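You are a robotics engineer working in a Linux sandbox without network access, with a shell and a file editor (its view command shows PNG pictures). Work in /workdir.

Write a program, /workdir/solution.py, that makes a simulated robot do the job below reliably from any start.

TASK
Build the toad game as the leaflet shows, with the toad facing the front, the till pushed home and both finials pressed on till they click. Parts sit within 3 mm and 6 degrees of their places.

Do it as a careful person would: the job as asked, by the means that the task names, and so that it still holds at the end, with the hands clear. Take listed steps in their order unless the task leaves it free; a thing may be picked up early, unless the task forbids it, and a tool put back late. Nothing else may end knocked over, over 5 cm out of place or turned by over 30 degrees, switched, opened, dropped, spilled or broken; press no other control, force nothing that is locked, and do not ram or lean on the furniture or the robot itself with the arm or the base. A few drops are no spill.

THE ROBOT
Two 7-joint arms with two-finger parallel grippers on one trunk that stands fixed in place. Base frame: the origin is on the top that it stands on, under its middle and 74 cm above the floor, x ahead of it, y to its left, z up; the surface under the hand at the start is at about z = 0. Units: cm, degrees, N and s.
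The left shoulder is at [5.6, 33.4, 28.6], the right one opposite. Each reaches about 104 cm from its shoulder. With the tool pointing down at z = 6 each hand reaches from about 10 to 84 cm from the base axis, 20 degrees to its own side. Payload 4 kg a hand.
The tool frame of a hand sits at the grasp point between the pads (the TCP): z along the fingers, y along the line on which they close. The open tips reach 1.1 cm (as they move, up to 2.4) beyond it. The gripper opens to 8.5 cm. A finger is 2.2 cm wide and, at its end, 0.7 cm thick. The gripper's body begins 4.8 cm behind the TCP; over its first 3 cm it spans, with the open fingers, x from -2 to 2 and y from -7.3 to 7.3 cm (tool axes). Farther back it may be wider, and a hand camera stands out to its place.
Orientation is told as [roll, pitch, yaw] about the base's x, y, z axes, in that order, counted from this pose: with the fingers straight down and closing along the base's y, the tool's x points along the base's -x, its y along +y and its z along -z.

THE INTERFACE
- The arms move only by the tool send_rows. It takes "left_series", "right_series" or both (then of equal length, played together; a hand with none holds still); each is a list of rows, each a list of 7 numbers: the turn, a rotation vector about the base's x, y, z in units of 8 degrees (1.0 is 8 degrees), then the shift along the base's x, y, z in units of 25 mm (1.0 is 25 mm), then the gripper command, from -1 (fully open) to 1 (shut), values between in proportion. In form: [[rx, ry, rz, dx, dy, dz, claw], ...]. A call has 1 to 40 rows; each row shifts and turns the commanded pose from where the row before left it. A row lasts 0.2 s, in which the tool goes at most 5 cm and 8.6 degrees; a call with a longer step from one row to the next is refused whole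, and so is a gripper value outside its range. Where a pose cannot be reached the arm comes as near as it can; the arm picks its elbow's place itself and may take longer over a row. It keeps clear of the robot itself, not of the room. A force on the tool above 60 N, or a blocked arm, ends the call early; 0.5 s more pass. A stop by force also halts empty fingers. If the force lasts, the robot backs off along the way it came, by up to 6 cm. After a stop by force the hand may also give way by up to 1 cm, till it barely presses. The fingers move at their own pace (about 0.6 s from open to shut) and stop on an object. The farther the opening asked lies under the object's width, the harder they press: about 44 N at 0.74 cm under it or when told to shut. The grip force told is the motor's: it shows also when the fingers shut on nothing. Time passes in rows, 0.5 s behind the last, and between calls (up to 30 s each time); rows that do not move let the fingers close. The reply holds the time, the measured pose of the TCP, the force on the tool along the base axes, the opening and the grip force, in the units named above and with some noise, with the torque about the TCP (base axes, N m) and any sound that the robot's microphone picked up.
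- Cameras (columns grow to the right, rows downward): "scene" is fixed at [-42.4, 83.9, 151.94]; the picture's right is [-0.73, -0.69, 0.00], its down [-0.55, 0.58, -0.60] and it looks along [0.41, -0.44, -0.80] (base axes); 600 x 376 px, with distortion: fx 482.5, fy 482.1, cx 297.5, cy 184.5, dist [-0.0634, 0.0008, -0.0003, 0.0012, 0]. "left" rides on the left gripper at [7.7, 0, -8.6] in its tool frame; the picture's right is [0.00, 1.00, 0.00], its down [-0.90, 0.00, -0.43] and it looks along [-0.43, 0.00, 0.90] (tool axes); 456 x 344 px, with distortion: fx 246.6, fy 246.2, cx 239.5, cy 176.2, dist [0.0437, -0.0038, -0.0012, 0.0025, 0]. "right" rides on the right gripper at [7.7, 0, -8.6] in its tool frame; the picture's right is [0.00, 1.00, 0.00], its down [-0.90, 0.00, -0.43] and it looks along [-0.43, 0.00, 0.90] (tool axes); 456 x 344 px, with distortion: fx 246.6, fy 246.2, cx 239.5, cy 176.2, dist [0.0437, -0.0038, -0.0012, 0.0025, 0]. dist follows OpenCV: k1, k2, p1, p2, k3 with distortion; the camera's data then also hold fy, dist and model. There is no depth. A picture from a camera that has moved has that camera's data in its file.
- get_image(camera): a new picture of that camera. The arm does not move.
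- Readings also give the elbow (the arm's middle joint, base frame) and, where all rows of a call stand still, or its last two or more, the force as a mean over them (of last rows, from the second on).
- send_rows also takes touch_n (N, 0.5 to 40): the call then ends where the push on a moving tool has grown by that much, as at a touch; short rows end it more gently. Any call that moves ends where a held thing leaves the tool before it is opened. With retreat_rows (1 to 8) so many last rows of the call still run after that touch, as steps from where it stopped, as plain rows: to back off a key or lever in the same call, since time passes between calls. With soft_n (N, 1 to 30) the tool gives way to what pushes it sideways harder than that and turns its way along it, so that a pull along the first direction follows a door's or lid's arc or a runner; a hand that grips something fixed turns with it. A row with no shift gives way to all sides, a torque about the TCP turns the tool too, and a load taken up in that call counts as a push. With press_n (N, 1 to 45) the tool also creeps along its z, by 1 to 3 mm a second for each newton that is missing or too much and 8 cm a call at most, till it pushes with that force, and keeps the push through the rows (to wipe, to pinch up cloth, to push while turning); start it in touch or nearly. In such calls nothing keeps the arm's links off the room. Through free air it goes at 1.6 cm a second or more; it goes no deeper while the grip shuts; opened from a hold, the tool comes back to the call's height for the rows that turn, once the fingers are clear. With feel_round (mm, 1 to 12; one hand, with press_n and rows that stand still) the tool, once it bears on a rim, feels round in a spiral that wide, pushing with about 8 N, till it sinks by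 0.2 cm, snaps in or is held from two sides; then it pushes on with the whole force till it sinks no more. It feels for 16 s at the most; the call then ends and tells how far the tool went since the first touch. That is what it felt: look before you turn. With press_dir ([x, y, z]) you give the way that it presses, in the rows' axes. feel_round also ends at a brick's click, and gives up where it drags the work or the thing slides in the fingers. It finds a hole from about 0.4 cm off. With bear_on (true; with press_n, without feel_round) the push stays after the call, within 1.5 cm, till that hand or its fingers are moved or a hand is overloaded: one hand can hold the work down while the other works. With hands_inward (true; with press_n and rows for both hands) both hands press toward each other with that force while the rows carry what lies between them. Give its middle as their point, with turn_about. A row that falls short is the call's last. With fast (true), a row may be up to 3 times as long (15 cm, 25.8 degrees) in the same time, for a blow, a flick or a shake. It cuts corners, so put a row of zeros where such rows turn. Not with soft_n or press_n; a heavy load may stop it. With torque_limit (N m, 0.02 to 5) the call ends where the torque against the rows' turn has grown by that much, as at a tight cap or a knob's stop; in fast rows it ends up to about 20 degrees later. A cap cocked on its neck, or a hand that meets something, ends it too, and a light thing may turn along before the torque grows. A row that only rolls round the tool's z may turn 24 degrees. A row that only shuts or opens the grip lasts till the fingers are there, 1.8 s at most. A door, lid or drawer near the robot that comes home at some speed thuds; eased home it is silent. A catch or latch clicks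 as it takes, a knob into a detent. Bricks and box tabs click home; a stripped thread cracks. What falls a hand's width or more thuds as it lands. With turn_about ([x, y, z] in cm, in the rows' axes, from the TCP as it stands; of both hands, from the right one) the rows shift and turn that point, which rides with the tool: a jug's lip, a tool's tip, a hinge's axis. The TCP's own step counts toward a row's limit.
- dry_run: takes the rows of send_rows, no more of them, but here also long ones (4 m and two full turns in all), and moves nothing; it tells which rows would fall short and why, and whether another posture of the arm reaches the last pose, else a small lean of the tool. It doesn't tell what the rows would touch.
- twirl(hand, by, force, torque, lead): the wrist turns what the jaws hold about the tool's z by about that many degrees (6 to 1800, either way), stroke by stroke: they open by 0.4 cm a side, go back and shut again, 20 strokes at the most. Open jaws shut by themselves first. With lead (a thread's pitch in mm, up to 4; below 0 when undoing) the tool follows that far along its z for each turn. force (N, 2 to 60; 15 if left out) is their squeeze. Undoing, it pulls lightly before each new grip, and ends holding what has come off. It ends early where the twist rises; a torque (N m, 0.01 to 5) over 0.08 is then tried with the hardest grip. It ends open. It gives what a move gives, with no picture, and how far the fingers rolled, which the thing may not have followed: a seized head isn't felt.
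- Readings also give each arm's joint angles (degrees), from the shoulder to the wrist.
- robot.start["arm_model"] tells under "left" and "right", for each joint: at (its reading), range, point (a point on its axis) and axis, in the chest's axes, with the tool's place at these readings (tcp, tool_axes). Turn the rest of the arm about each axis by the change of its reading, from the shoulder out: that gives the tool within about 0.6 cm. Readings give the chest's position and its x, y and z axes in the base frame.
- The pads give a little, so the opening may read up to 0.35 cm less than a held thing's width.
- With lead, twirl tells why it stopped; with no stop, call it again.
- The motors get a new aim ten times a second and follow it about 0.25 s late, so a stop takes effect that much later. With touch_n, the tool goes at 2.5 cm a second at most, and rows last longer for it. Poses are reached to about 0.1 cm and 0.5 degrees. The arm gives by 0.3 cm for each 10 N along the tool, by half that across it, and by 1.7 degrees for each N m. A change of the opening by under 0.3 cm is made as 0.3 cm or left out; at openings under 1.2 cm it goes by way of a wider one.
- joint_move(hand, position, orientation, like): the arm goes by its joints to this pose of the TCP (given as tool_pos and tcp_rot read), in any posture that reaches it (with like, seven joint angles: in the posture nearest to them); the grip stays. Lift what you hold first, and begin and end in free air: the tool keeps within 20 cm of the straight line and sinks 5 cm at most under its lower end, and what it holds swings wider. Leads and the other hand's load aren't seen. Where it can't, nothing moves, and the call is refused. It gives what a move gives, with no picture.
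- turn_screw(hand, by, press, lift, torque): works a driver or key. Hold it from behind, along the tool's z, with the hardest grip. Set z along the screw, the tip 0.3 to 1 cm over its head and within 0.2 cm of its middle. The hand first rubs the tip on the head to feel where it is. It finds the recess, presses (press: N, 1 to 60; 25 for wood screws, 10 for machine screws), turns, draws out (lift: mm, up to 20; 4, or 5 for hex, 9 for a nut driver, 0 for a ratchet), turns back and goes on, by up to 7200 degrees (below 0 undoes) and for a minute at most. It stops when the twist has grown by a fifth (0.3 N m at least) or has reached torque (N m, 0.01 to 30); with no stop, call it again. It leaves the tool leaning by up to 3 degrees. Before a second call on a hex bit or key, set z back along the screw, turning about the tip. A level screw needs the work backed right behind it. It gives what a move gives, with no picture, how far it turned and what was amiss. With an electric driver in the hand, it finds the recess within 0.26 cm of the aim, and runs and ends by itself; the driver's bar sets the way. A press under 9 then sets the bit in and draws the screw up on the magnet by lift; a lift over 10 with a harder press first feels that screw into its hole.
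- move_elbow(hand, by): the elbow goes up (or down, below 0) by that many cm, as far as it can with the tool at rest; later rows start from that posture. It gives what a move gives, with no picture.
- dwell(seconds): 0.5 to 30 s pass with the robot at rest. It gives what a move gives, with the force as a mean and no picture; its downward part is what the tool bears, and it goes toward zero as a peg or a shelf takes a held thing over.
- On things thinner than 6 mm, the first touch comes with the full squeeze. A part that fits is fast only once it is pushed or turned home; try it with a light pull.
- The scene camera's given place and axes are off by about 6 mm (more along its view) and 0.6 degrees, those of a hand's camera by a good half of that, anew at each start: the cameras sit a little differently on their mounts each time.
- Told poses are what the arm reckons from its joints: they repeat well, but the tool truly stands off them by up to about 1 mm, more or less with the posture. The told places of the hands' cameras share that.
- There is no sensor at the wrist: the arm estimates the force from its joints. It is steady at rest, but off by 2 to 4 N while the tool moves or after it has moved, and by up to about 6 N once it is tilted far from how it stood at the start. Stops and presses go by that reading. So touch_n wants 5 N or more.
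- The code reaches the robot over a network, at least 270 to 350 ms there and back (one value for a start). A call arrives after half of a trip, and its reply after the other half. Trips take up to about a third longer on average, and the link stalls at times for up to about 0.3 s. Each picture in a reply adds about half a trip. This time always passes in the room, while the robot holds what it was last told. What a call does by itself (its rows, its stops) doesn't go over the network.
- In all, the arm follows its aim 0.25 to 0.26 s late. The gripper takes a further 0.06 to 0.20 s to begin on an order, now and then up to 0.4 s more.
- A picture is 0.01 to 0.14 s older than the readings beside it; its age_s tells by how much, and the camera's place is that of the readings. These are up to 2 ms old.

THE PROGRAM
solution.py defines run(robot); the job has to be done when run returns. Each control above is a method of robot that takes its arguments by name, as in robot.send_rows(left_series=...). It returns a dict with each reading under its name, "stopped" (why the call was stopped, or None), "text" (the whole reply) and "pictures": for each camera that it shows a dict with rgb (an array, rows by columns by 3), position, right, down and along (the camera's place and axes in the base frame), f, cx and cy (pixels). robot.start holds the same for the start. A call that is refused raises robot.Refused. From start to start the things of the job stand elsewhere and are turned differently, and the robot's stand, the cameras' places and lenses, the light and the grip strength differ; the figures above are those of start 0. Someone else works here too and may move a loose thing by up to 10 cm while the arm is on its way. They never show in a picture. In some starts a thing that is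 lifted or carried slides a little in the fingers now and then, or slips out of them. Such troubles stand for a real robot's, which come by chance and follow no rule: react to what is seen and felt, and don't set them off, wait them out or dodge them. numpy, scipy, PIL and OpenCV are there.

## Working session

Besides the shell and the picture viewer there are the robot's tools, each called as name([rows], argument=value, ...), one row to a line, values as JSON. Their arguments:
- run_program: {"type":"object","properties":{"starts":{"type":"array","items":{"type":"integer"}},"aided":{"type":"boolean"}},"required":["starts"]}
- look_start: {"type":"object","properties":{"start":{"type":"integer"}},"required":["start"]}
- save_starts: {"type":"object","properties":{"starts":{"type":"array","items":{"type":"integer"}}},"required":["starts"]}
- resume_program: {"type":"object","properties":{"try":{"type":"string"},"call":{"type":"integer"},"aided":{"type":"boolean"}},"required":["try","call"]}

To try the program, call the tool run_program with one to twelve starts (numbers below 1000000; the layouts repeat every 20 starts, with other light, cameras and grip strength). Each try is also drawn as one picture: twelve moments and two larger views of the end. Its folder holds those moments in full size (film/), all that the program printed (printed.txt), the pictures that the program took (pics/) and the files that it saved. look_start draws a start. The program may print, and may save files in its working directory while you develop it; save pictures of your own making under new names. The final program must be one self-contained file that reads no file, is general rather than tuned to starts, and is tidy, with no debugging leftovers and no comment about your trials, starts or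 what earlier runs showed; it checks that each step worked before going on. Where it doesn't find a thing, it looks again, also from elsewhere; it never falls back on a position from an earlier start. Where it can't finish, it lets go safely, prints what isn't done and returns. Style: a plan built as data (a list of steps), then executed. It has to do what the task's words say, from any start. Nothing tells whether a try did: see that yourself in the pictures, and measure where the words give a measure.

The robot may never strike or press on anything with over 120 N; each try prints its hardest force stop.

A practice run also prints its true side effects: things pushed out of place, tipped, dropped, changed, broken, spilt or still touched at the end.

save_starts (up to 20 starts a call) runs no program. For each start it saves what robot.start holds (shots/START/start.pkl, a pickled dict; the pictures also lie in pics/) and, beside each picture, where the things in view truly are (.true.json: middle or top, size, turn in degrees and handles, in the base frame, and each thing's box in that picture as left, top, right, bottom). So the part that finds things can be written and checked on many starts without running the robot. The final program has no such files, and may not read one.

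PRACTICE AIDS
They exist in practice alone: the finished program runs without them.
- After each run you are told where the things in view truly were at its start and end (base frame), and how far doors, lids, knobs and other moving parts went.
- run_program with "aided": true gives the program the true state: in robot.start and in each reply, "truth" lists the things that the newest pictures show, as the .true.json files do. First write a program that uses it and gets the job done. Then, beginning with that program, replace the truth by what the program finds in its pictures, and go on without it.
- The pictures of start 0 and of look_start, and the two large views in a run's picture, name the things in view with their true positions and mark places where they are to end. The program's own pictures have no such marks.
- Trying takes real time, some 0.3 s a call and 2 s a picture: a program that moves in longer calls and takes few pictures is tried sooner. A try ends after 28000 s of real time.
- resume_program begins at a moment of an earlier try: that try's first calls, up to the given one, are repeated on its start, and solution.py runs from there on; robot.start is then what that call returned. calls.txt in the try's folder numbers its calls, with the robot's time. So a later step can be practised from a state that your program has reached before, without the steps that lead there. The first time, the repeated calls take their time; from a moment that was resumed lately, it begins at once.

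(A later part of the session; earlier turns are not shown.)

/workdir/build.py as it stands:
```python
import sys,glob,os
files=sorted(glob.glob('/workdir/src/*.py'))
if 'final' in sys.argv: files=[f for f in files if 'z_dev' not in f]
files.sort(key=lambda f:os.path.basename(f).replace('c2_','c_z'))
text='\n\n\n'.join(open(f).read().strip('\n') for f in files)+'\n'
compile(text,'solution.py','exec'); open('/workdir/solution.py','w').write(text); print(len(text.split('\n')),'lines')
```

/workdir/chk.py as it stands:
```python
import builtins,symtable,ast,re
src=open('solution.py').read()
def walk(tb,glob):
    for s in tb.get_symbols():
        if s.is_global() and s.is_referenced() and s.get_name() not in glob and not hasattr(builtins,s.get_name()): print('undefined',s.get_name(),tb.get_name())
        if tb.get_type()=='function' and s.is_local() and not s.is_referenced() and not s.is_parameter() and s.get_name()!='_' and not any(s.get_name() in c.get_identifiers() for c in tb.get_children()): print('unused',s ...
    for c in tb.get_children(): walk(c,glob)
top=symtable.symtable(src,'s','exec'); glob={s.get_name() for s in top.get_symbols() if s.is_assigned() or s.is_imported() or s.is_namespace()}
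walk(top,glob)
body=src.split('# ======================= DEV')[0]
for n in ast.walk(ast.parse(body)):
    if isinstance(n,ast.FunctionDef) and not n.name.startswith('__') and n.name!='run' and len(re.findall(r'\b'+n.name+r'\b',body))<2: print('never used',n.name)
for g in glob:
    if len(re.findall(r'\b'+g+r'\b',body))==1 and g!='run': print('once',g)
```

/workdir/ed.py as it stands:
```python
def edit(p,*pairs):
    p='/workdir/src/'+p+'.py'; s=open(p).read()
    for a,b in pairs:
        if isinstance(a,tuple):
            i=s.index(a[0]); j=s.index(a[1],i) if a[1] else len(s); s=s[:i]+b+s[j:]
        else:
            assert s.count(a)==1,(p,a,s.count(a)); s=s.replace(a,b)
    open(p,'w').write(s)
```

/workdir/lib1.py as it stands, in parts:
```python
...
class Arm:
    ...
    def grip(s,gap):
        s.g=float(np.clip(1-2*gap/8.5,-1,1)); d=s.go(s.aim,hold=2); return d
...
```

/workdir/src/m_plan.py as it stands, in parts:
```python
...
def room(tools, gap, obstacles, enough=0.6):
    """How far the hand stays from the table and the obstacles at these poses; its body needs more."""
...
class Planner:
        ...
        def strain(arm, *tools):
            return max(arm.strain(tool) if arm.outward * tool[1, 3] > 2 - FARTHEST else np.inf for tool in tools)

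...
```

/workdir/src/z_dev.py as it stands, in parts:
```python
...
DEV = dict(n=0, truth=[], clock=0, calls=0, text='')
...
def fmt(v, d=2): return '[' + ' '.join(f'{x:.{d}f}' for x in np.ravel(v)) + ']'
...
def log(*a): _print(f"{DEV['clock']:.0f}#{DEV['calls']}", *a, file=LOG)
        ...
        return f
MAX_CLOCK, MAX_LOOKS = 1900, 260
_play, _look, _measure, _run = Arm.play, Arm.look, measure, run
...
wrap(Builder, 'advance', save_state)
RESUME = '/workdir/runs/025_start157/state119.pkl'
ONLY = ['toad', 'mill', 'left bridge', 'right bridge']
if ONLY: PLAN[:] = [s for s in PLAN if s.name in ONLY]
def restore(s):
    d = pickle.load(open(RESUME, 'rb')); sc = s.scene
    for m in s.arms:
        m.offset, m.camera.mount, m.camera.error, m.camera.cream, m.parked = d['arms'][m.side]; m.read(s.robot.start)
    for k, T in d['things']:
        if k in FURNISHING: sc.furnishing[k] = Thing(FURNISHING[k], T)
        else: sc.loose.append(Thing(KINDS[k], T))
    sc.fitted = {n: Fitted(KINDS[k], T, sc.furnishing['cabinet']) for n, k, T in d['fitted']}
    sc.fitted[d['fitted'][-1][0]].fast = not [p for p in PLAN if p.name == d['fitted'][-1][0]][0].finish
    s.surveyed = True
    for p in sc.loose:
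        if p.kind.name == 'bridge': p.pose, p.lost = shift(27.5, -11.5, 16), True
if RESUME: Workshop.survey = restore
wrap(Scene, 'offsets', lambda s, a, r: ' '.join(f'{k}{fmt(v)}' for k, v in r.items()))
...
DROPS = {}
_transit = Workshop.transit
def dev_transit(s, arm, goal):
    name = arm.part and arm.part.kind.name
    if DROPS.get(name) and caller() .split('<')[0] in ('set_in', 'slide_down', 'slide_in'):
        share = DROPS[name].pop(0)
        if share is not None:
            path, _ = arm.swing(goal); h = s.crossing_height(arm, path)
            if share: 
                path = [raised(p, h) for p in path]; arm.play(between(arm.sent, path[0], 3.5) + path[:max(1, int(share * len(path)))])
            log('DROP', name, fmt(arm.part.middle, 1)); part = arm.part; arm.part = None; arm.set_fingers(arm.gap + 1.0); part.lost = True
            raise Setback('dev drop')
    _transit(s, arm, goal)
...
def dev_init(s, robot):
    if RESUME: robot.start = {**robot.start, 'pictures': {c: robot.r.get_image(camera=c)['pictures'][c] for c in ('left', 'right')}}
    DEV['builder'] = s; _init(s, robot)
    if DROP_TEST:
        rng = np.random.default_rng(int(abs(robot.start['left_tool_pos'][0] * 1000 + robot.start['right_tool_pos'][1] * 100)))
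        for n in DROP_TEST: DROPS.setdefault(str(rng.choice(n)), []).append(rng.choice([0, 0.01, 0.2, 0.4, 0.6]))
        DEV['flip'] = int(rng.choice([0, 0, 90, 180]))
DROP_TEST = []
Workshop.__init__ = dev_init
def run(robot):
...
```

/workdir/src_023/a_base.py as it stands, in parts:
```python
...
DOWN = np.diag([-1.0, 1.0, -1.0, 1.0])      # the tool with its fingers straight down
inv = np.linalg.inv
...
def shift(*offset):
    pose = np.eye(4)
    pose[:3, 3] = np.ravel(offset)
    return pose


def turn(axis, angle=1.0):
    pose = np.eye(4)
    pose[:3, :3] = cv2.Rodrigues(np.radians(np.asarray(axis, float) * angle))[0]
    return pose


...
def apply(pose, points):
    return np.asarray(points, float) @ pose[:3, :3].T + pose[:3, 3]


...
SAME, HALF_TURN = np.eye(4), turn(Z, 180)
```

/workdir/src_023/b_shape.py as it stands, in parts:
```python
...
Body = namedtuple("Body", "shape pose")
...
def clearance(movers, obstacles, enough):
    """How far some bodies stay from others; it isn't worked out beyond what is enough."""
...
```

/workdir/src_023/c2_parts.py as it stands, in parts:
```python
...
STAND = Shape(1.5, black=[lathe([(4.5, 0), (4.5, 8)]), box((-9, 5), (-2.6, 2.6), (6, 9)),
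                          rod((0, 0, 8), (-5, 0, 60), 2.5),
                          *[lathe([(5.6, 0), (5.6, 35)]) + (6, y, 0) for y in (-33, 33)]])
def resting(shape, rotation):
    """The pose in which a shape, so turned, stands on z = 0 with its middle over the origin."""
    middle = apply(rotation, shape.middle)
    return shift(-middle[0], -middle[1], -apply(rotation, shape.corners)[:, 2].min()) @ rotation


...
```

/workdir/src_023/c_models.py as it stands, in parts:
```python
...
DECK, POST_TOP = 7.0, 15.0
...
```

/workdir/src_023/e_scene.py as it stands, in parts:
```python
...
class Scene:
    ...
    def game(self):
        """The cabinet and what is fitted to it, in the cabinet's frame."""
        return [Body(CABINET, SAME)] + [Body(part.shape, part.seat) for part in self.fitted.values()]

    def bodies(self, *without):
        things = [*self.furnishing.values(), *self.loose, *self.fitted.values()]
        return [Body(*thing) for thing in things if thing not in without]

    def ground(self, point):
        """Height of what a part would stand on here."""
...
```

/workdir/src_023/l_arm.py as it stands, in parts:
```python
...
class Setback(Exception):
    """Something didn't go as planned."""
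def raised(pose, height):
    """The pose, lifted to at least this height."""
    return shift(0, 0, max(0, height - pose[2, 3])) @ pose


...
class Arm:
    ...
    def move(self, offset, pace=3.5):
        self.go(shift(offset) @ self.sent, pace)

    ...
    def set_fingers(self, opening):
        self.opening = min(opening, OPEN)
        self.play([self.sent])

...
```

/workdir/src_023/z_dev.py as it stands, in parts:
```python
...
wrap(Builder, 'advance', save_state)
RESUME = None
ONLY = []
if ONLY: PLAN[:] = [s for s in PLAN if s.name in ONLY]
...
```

```bash
cd /workdir; grep -v "measure\|transit" runs/027_start157/log.txt | cut -c1-190 | sed -n 1,140p
```

```text
315#2 LOOK 1 r view<views_round 
319#4 LOOK 2 r view<views_round 
319#4    offsets toad[-0.01 -0.15] mill[-0.03 -0.10] left bridge[-0.05 0.10] 
328#6 LOOK 3 r view<views_round 
334#8 LOOK 4 r view<views_round 
337#10 LOOK 5 r view<views_round 
343#12 LOOK 6 r view<views_round 
343#12    find_parts back wall[34.1 29.6 5.0]/0 side wall[34.0 24.1 4.6]/0 side wall[34.1 18.6 4.6]/0 till[27.9 -26.8 2.3]/0 finial[42.9 -33.7 2.4]/0 finial[42.9 -29.3 2.4]/0 bridge[23.6 -14
343#12 EXPLORED views 3 6 6s
343#12 FOUND bridge [23.6 -14.2 1.9] tilt 132  true [([23.9, -14.3, 1.9], 135, 30.0)]
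343#12    salvage DROP salvage ('right', np.float64(7.4)) (5.3s)
343#12 PICK bridge right g [] 1.7400168641111833 rough cost 7.4 open 3.3 [23.6 -14.2 1.9]  lean 20
363#15 LOOK 7 r pick_up<dev_pick 
365#16 r set_fingers<pick_up 1 [26.38 -15.90 11.72] e [0.02 0.02 -0.03] 0.2 F [-0 1 0] g 3.33 
366#17 r close_in<pick_up 3 [25.07 -15.46 7.46] e [-0.00 0.05 0.04] 0.1 F [-1 0 -1] g 3.33 
369#18 r feel<pick_up 8 [23.87 -15.11 4.11] e [0.02 0.01 0.05] 0.2 F [-1 1 -1] g 3.33 
370#19 r set_fingers<pick_up 1 [23.82 -15.42 4.48] e [0.06 0.32 -0.35] 0.4 F [-1 -8 10] g 0.0 
373#20 r set_fingers<pick_up 1 [23.85 -15.43 4.53] e [-0.03 0.01 -0.05] 0.1 F [-0 0 -2] g 3.4 
374#21 r pick_up<dev_pick 3 [26.52 -15.77 11.70] e [-0.04 -0.36 0.32] 0.3 F [-1 0 -1] g 3.4 
375#22 r pick_up<dev_pick 1 [26.48 -16.11 12.02] e [-0.00 -0.02 0.00] 0.2 F [-0 1 -0] g 3.4 
375#22 SAY right bridge: the fingers didn't get hold of the bridge
379#24 LOOK 8 r view<views_round 
385#26 LOOK 9 r view<views_round 
388#28 LOOK 10 r view<views_round 
395#30 LOOK 11 r view<views_round 
395#30    find_parts back wall[34.1 29.6 5.0]/0 side wall[34.0 24.1 4.6]/0 side wall[34.1 18.6 4.6]/0 till[27.9 -26.8 2.3]/0 finial[42.9 -33.7 2.4]/0 finial[42.9 -29.3 2.4]/0 bridge[23.5 -14
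395#30 EXPLORED views 8 11 8s
395#30 FOUND bridge [23.5 -14.0 1.9] tilt 136  true [([23.8, -14.2, 1.9], 135, 50.0)]
395#30    salvage DROP salvage ('right', np.float64(5.6)) (6.9s)
395#30 PICK bridge right g [] 1.729877572087215 rough cost 5.6 open 3.3 [23.5 -14.0 1.9]  lean 0
417#33 LOOK 12 r pick_up<dev_pick 
420#34 r set_fingers<pick_up 1 [23.78 -14.91 13.70] e [-0.04 0.03 -0.00] 0.5 F [0 1 0] g 3.35 
421#35 r close_in<pick_up 5 [23.73 -14.81 7.66] e [-0.00 -0.00 0.01] 0.2 F [-0 1 -0] g 3.35 
423#36 r feel<pick_up 4 [23.66 -14.82 5.72] e [0.07 0.01 0.03] 0.3 F [-1 1 1] g 3.35 
424#37 r set_fingers<pick_up 1 [23.67 -14.79 5.75] e [0.02 -0.03 -0.02] 0.2 F [-1 1 0] g 1.52 
426#38 r pick_up<dev_pick 4 [23.69 -14.84 8.28] e [-0.01 0.04 -0.04] 0.4 F [-0 1 -1] g 1.52 
428#39 r pick_up<dev_pick 4 [23.66 -14.80 13.22] e [0.03 -0.02 0.04] 0.3 F [1 1 -2] g 1.52 
428#39 SAY right bridge: the bridge can't be brought on as it is held
437#42 r feel<set_down 12 [43.69 -12.43 5.63] e [-0.00 0.02 -0.65] 0.2 F [1 0 -1] g 1.52 TOUCH
439#43 r feel<set_down 2 [43.74 -12.37 5.49] e [-0.05 -0.04 -0.51] 0.2 F [0 -0 -1] g 1.48 TOUCH
440#44 r feel<set_down 2 [43.55 -12.48 4.93] e [0.14 0.07 0.05] 0.2 F [1 -0 -0] g 0.65 
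442#45 r set_fingers<release 1 [43.65 -12.43 4.95] e [-0.03 -0.02 0.00] 0.3 F [1 -0 -0] g 3.27 
444#46 r set_down<set_aside 5 [43.63 -12.43 11.98] e [0.00 -0.01 -0.03] 0.3 F [0 2 -2] g 3.27 
449#48 LOOK 13 r view<views_round 
455#50 LOOK 14 r view<views_round 
455#50    find_parts back wall[34.1 29.6 5.0]/0 side wall[34.0 24.1 4.6]/0 side wall[34.1 18.6 4.6]/0 till[27.9 -26.8 2.3]/0 finial[42.9 -33.7 2.4]/0 finial[42.9 -29.3 2.4]/0 
462#52 LOOK 15 r view<views_round 
467#54 LOOK 16 r view<views_round 
471#56 LOOK 17 r view<views_round 
477#58 LOOK 18 r view<views_round 
477#58    gone till False [0.35 1.75] 
477#58    find_parts back wall[34.1 29.6 5.0]/0 side wall[34.0 24.1 4.6]/0 side wall[34.1 18.6 4.6]/0 till[27.9 -26.8 2.3]/0 finial[42.9 -33.7 2.4]/0 finial[42.9 -29.3 2.4]/0 bridge[40.6 -12
477#58 EXPLORED views 15 18 13s
477#58 FOUND bridge [40.6 -12.7 1.9] tilt 168  true [([40.9, -12.6, 1.8], 165, 46.0)]
477#58    advance ======== right bridge False (22.1s)
477#58 PICK bridge right g [20] 4.2 rough cost 7.7 open 5.8 [40.6 -12.7 1.9]  lean 46
501#61 LOOK 19 r pick_up<dev_pick 
503#62 r set_fingers<pick_up 1 [40.50 -15.55 11.85] e [0.03 0.05 -0.00] 0.3 F [2 1 -0] g 5.8 
505#63 r close_in<pick_up 4 [41.09 -14.71 6.43] e [-0.01 -0.08 -0.00] 0.6 F [2 1 -0] g 5.8 
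506#64 r close_in<pick_up 2 [41.14 -14.84 6.40] e [-0.06 0.05 0.03] 0.5 F [1 1 -1] g 5.8 
507#65 r close_in<pick_up 2 [41.03 -14.81 6.41] e [0.05 0.02 0.02] 0.4 F [1 1 -2] g 5.8 
509#66 r feel<pick_up 5 [41.40 -14.44 4.05] e [0.02 0.01 -0.01] 0.6 F [2 1 -1] g 5.8 
511#67 r set_fingers<pick_up 1 [41.41 -14.41 4.10] e [0.00 -0.02 -0.06] 0.4 F [2 1 2] g 4.2 
513#68 r pick_up<dev_pick 4 [41.00 -14.83 6.56] e [0.06 0.04 -0.04] 0.4 F [2 2 -1] g 4.2 
514#69 r pick_up<dev_pick 4 [41.02 -14.86 11.55] e [0.01 0.05 -0.01] 0.4 F [1 2 -1] g 4.2 
530#72 r feel<set_down 12 [38.98 -50.19 2.43] e [0.02 -0.08 -0.59] 0.4 F [2 1 -1] g 4.2 TOUCH
532#73 r feel<set_down 2 [39.02 -50.25 2.36] e [-0.02 -0.02 -0.52] 0.5 F [2 1 0] g 4.2 TOUCH
533#74 r feel<set_down 2 [39.01 -50.26 2.37] e [-0.01 -0.01 -0.53] 0.3 F [1 0 0] g 4.2 TOUCH
534#75 r set_fingers<release 1 [39.02 -50.25 2.37] e [-0.01 -0.01 0.00] 0.5 F [1 2 -0] g 5.8 
536#76 r set_down<deliver 5 [39.04 -50.23 9.40] e [-0.02 -0.02 -0.03] 0.6 F [2 2 -1] g 5.8 
540#78 LOOK 20 r view<views_round 
546#80 LOOK 21 r view<views_round 
546#80    find_parts back wall[34.1 29.6 5.0]/0 side wall[34.0 24.1 4.6]/0 side wall[34.1 18.6 4.6]/0 till[27.9 -26.8 2.3]/0 finial[42.9 -33.7 2.4]/0 finial[42.9 -29.3 2.4]/0 bridge[38.8 -47
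546#80    advance ======== right bridge False (6.3s)
546#80 PICK bridge right g [19] 4.2 rough cost 5.3 open 5.8 [38.8 -47.7 0.7] level lean 38
552#82 LOOK 22 r pick_up<dev_pick 
554#83 r set_fingers<pick_up 1 [38.76 -47.24 10.69] e [0.02 -0.00 0.01] 0.6 F [-1 1 -0] g 5.8 
556#84 r close_in<pick_up 5 [38.65 -47.55 4.23] e [-0.01 -0.04 -0.01] 0.4 F [-1 -0 -0] g 5.8 
557#85 r close_in<pick_up 2 [38.63 -47.58 4.25] e [0.01 -0.01 -0.03] 0.5 F [-3 -0 -1] g 5.8 
558#86 r close_in<pick_up 2 [38.62 -47.57 4.23] e [0.02 -0.02 -0.01] 0.5 F [-2 -0 -2] g 5.8 
559#87 r close_in<pick_up 2 [38.60 -47.59 4.21] e [0.04 0.00 0.01] 0.5 F [-1 -0 -0] g 5.8 
561#88 r feel<pick_up 3 [38.61 -47.62 2.73] e [0.03 0.03 -0.01] 0.3 F [-2 0 -0] g 5.8 
563#89 r set_fingers<pick_up 1 [38.65 -47.62 2.67] e [-0.03 0.02 0.06] 0.4 F [-2 1 -0] g 4.2 
564#90 r pick_up<dev_pick 4 [38.65 -47.65 5.18] e [-0.01 0.04 0.02] 0.5 F [-0 1 -3] g 4.2 
566#91 r pick_up<dev_pick 4 [38.63 -47.65 10.18] e [0.01 0.02 0.01] 0.6 F [-1 1 -1] g 4.2 
575#94 r feel<set_down 12 [39.07 -49.92 2.47] e [-0.07 -0.05 -0.87] 0.7 F [2 1 -2] g 4.2 TOUCH
576#95 r feel<set_down 2 [39.06 -49.95 2.35] e [-0.06 -0.02 -0.75] 0.1 F [2 1 -1] g 4.2 TOUCH
578#96 r feel<set_down 2 [39.06 -49.96 2.35] e [-0.06 -0.01 -0.75] 0.1 F [2 1 -1] g 4.2 TOUCH
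579#97 r set_fingers<release 1 [39.06 -49.96 2.34] e [0.00 0.00 0.01] 0.0 F [2 1 -1] g 5.8 
581#98 r set_down<deliver 5 [39.08 -49.98 9.37] e [-0.02 0.02 -0.03] 0.1 F [1 1 -0] g 5.8 
585#100 LOOK 23 r view<views_round 
590#102 LOOK 24 r view<views_round 
590#102    find_parts back wall[34.1 29.6 5.0]/0 side wall[34.0 24.1 4.6]/0 side wall[34.1 18.6 4.6]/0 till[27.9 -26.8 2.3]/0 finial[42.9 -33.7 2.4]/0 finial[42.9 -29.3 2.4]/0 bridge[39.0 -4
590#102    advance ======== right bridge False (3.0s)
590#102 PICK bridge right g [1] 1.4  cost 1.0 open 3.0 [39.0 -47.9 1.9] level lean 0
597#104 LOOK 25 r pick_up<dev_pick 
600#105 r set_fingers<pick_up 1 [39.07 -48.00 12.51] e [-0.08 0.07 0.08] 0.5 F [-0 0 1] g 2.95 
601#106 r close_in<pick_up 4 [39.07 -48.03 6.75] e [-0.01 0.01 0.02] 0.5 F [-1 1 -1] g 2.95 
603#107 r close_in<pick_up 2 [39.08 -48.05 6.80] e [-0.02 0.03 -0.03] 0.6 F [-0 0 -0] g 2.95 
604#108 r close_in<pick_up 2 [39.07 -48.06 6.78] e [-0.01 0.04 -0.01] 0.4 F [0 0 0] g 2.95 
605#109 r close_in<pick_up 2 [39.15 -48.00 6.79] e [-0.09 -0.02 -0.02] 0.4 F [0 -0 0] g 2.95 
607#110 r feel<pick_up 5 [39.03 -48.05 4.63] e [0.03 0.03 0.02] 0.5 F [1 1 1] g 2.95 
609#111 r set_fingers<pick_up 1 [39.05 -48.05 4.66] e [-0.00 0.01 -0.02] 0.4 F [1 1 1] g 1.4 
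610#112 r pick_up<dev_pick 4 [39.06 -48.01 7.16] e [-0.01 -0.03 -0.01] 0.4 F [0 1 -2] g 1.4 
612#113 r pick_up<dev_pick 4 [39.05 -47.98 12.18] e [0.00 -0.05 -0.03] 0.4 F [-1 0 -2] g 1.4 
618#116 LOOK 26 r sight<set_in true-est [-0.09 0.13 -0.04] tilt 2/0.1 yaw -96.0/83.9
620#117 r set_in<deliver 3 [26.25 -7.16 13.25] e [-0.03 0.01 0.01] 0.5 F [-0 0 -2] g 1.4 
623#118 r feel<set_in 6 [26.15 -7.19 11.64] e [0.07 0.04 -0.68] 0.6 F [-0 0 0] g 1.4 TOUCH
624#119 r feel<set_in 2 [26.25 -7.12 11.64] e [-0.03 -0.03 -0.68] 0.1 F [-0 0 -1] g 1.4 TOUCH
625#120 r feel<set_in 2 [26.24 -7.14 11.64] e [-0.02 -0.01 -0.68] 0.1 F [-0 -1 -0] g 1.4 TOUCH
625#120    short_by 0.58 0.58 0.58 
626#121 r set_in<deliver 1 [26.23 -7.11 12.02] e [0.01 -0.03 -0.03] 0.1 F [1 0 -2] g 1.4 
626#122 LOOK 27 r sight<set_in true-est [0.01 0.07 -0.02] tilt 1/0.1 yaw -95.0/84.3
628#123 r close_in<set_in 1 [25.87 -7.24 11.95] e [0.00 0.03 0.04] 0.2 F [1 1 -1] g 1.4 
630#124 r feel<set_in 4 [25.83 -7.22 11.66] e [0.04 0.01 -1.02] 0.2 F [0 1 0] g 1.4 TOUCH
631#125 r feel<set_in 3 [25.83 -7.22 11.66] e [0.04 0.01 -1.02] 0.2 F [0 1 -0] g 1.4 TOUCH
631#125    short_by 0.62 0.62 0.62 
638#127 r press<set_in 1 [25.93 -7.24 11.63] e [0.00 -0.02 0.02] 0.1 F [-0 1 -1] g 1.4 
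639#128 r feel<set_in 4 [25.94 -7.23 11.61] e [-0.01 -0.02 -1.57] 0.1 F [-0 0 -0] g 1.4 TOUCH
639#128    short_by 0.57 0.56 0.58 
641#129 r set_in<deliver 3 [25.89 -7.25 14.13] e [0.05 0.02 -0.02] 0.1 F [-1 -0 -0] g 1.4 
641#130 LOOK 28 r sight<set_in true-est [0.02 0.01 -0.01] tilt 0/0.3 yaw -96.0/83.5
643#131 r set_in<deliver 1 [25.18 -7.08 13.26] e [0.04 -0.04 -0.02] 0.3 F [0 -0 -1] g 1.4 
645#132 r feel<set_in 6 [25.18 -6.96 11.65] e [0.04 -0.16 -0.71] 0.3 F [-0 0 0] g 1.4 TOUCH
647#133 r feel<set_in 2 [25.27 -7.02 11.64] e [-0.05 -0.10 -0.70] 0.4 F [0 1 -0] g 1.4 TOUCH
648#134 r feel<set_in 2 [25.21 -7.01 11.64] e [0.01 -0.11 -0.70] 0.2 F [-0 2 -1] g 1.4 TOUCH
648#134    short_by 0.60 0.60 0.60 
649#135 r set_in<deliver 1 [25.22 -7.02 12.02] e [-0.01 0.01 -0.03] 0.1 F [-0 2 -1] g 1.4 
649#136 LOOK 29 r sight<set_in true-est [0.01 0.08 -0.02] tilt 0/0.1 yaw -95.0/84.2
651#137 r close_in<set_in 1 [25.84 -7.27 11.97] e [0.02 0.07 0.02] 0.2 F [-1 1 -1] g 1.4 
652#138 r close_in<set_in 2 [25.89 -7.19 11.97] e [-0.03 -0.01 0.02] 0.1 F [-0 1 -0] g 1.4 
654#139 r feel<set_in 4 [25.91 -7.17 11.64] e [-0.05 -0.03 -1.00] 0.1 F [-1 1 1] g 1.4 TOUCH
655#140 r feel<set_in 3 [25.91 -7.17 11.64] e [-0.05 -0.03 -1.00] 0.1 F [-0 1 0] g 1.4 TOUCH
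655#140    short_by 0.60 0.60 0.60 
660#142 r press<set_in 1 [26.01 -7.29 11.64] e [0.01 0.01 -0.03] 0.0 F [-1 1 -1] g 1.4 
661#143 r feel<set_in 4 [26.00 -7.26 11.00] e [0.01 -0.03 -0.98] 0.0 F [-0 0 1] g 1.4 TOUCH
662#144 r feel<set_in 3 [26.01 -7.25 11.00] e [0.00 -0.04 -0.98] 0.0 F [-0 0 1] g 1.4 TOUCH
662#144    short_by -0.04 -0.05 -0.03 
664#145 r set_fingers<release 1 [26.01 -7.25 11.00] e [0.00 0.00 0.00] 0.0 F [-0 0 1] g 3.05 
666#146 r deliver<advance 4 [26.04 -7.24 14.01] e [-0.03 -0.01 -0.01] 0.1 F [0 1 -1] g 3.05 
```

```bash
cd /workdir; python - <<'E'
from ed import edit
edit('z_dev',("RESUME = '/workdir/runs/025_start157/state119.pkl'","RESUME = None"),("ONLY = ['toad', 'mill', 'left bridge', 'right bridge']","ONLY = []"),
("    for p in sc.loose:\n        if p.kind.name == 'bridge': p.pose, p.lost = shift(27.5, -11.5, 16), True\n",""),
("MAX_CLOCK, MAX_LOOKS = 1900, 260","MAX_CLOCK, MAX_LOOKS = 3000, 380"),
("        if share is not None:\n","""        if isinstance(share, str):
            sc = s.scene; rng = DEV['rng']; obs = sc.bodies(arm.part) + [Body(STAND, SAME)]; game = [Body(a, sc.cabinet @ b) for a, b in sc.game()]; best = None
            for _ in range(4000):
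                q = apply(sc.cabinet, np.r_[rng.uniform(-1, 1, 2) * ((15, 13) if share == 'side' else (8.5, 6.5)), 0]); g = sc.ground(q)
                if (g == DECK) != (share == 'deck') or arm.outward * q[1] < -15: continue
                if share == 'deck' and np.abs(apply(inv(sc.cabinet), q)[0]) < 5 and apply(inv(sc.cabinet), q)[1] < 3.5: continue
                h = rng.uniform(0.4, 2.5 if share == 'side' else 7)
                R = turn(turn(Z, rng.uniform(0, 360))[:3, 0], rng.uniform(0, 50)) @ turn(Z, rng.uniform(0, 360)) @ DOWN
                P = shift(q[0], q[1], g + h) @ resting(arm.part.shape, R @ inv(arm.grip.tool)); T = P @ arm.grip.tool
                c = clearance([Body(arm.part.shape, P)], game, 1)
                if c < 0.3 or share == 'side' and c > 0.6 or clearance([Body(arm.part.shape, P)], obs, 1) < 0.3: continue
                if room([shift(0, 0, l) @ T for l in (0, 3, 6, 10)], arm.gap + 1, obs) < 0.35 or arm.strain(T) > 3 or arm.strain(raised(T, 26)) > 3: continue
                if not best or h < best[0]: best = h, T
                if share == 'side' or h < 3: break
            if best:
                _transit(s, arm, best[1]); part = arm.part; log('DROP', share, name, fmt(apply(inv(sc.cabinet), part.middle), 1)); arm.part = None; arm.set_fingers(arm.gap + 1.0); part.lost = True
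                arm.move(12 * Z, 1.5)
                raise Setback('dev drop')
        elif share is not None:
"""),
("    if DROP_TEST:\n","""    if NEAR_TEST:
        DEV['rng'] = rng = np.random.default_rng(int(abs(robot.start['left_tool_pos'][0] * 1000 + robot.start['right_tool_pos'][1] * 100)))
        DROPS[str(rng.choice(['toad', 'mill', 'bridge', 'bridge']))] = ['side']; DROPS['finial'] = ['side', None, 'deck']
    if DROP_TEST:
"""),("DROP_TEST = []\n","DROP_TEST, NEAR_TEST = [], True\n"))
E
python build.py; python chk.py | grep -v unused
```

```text
2504 lines
```

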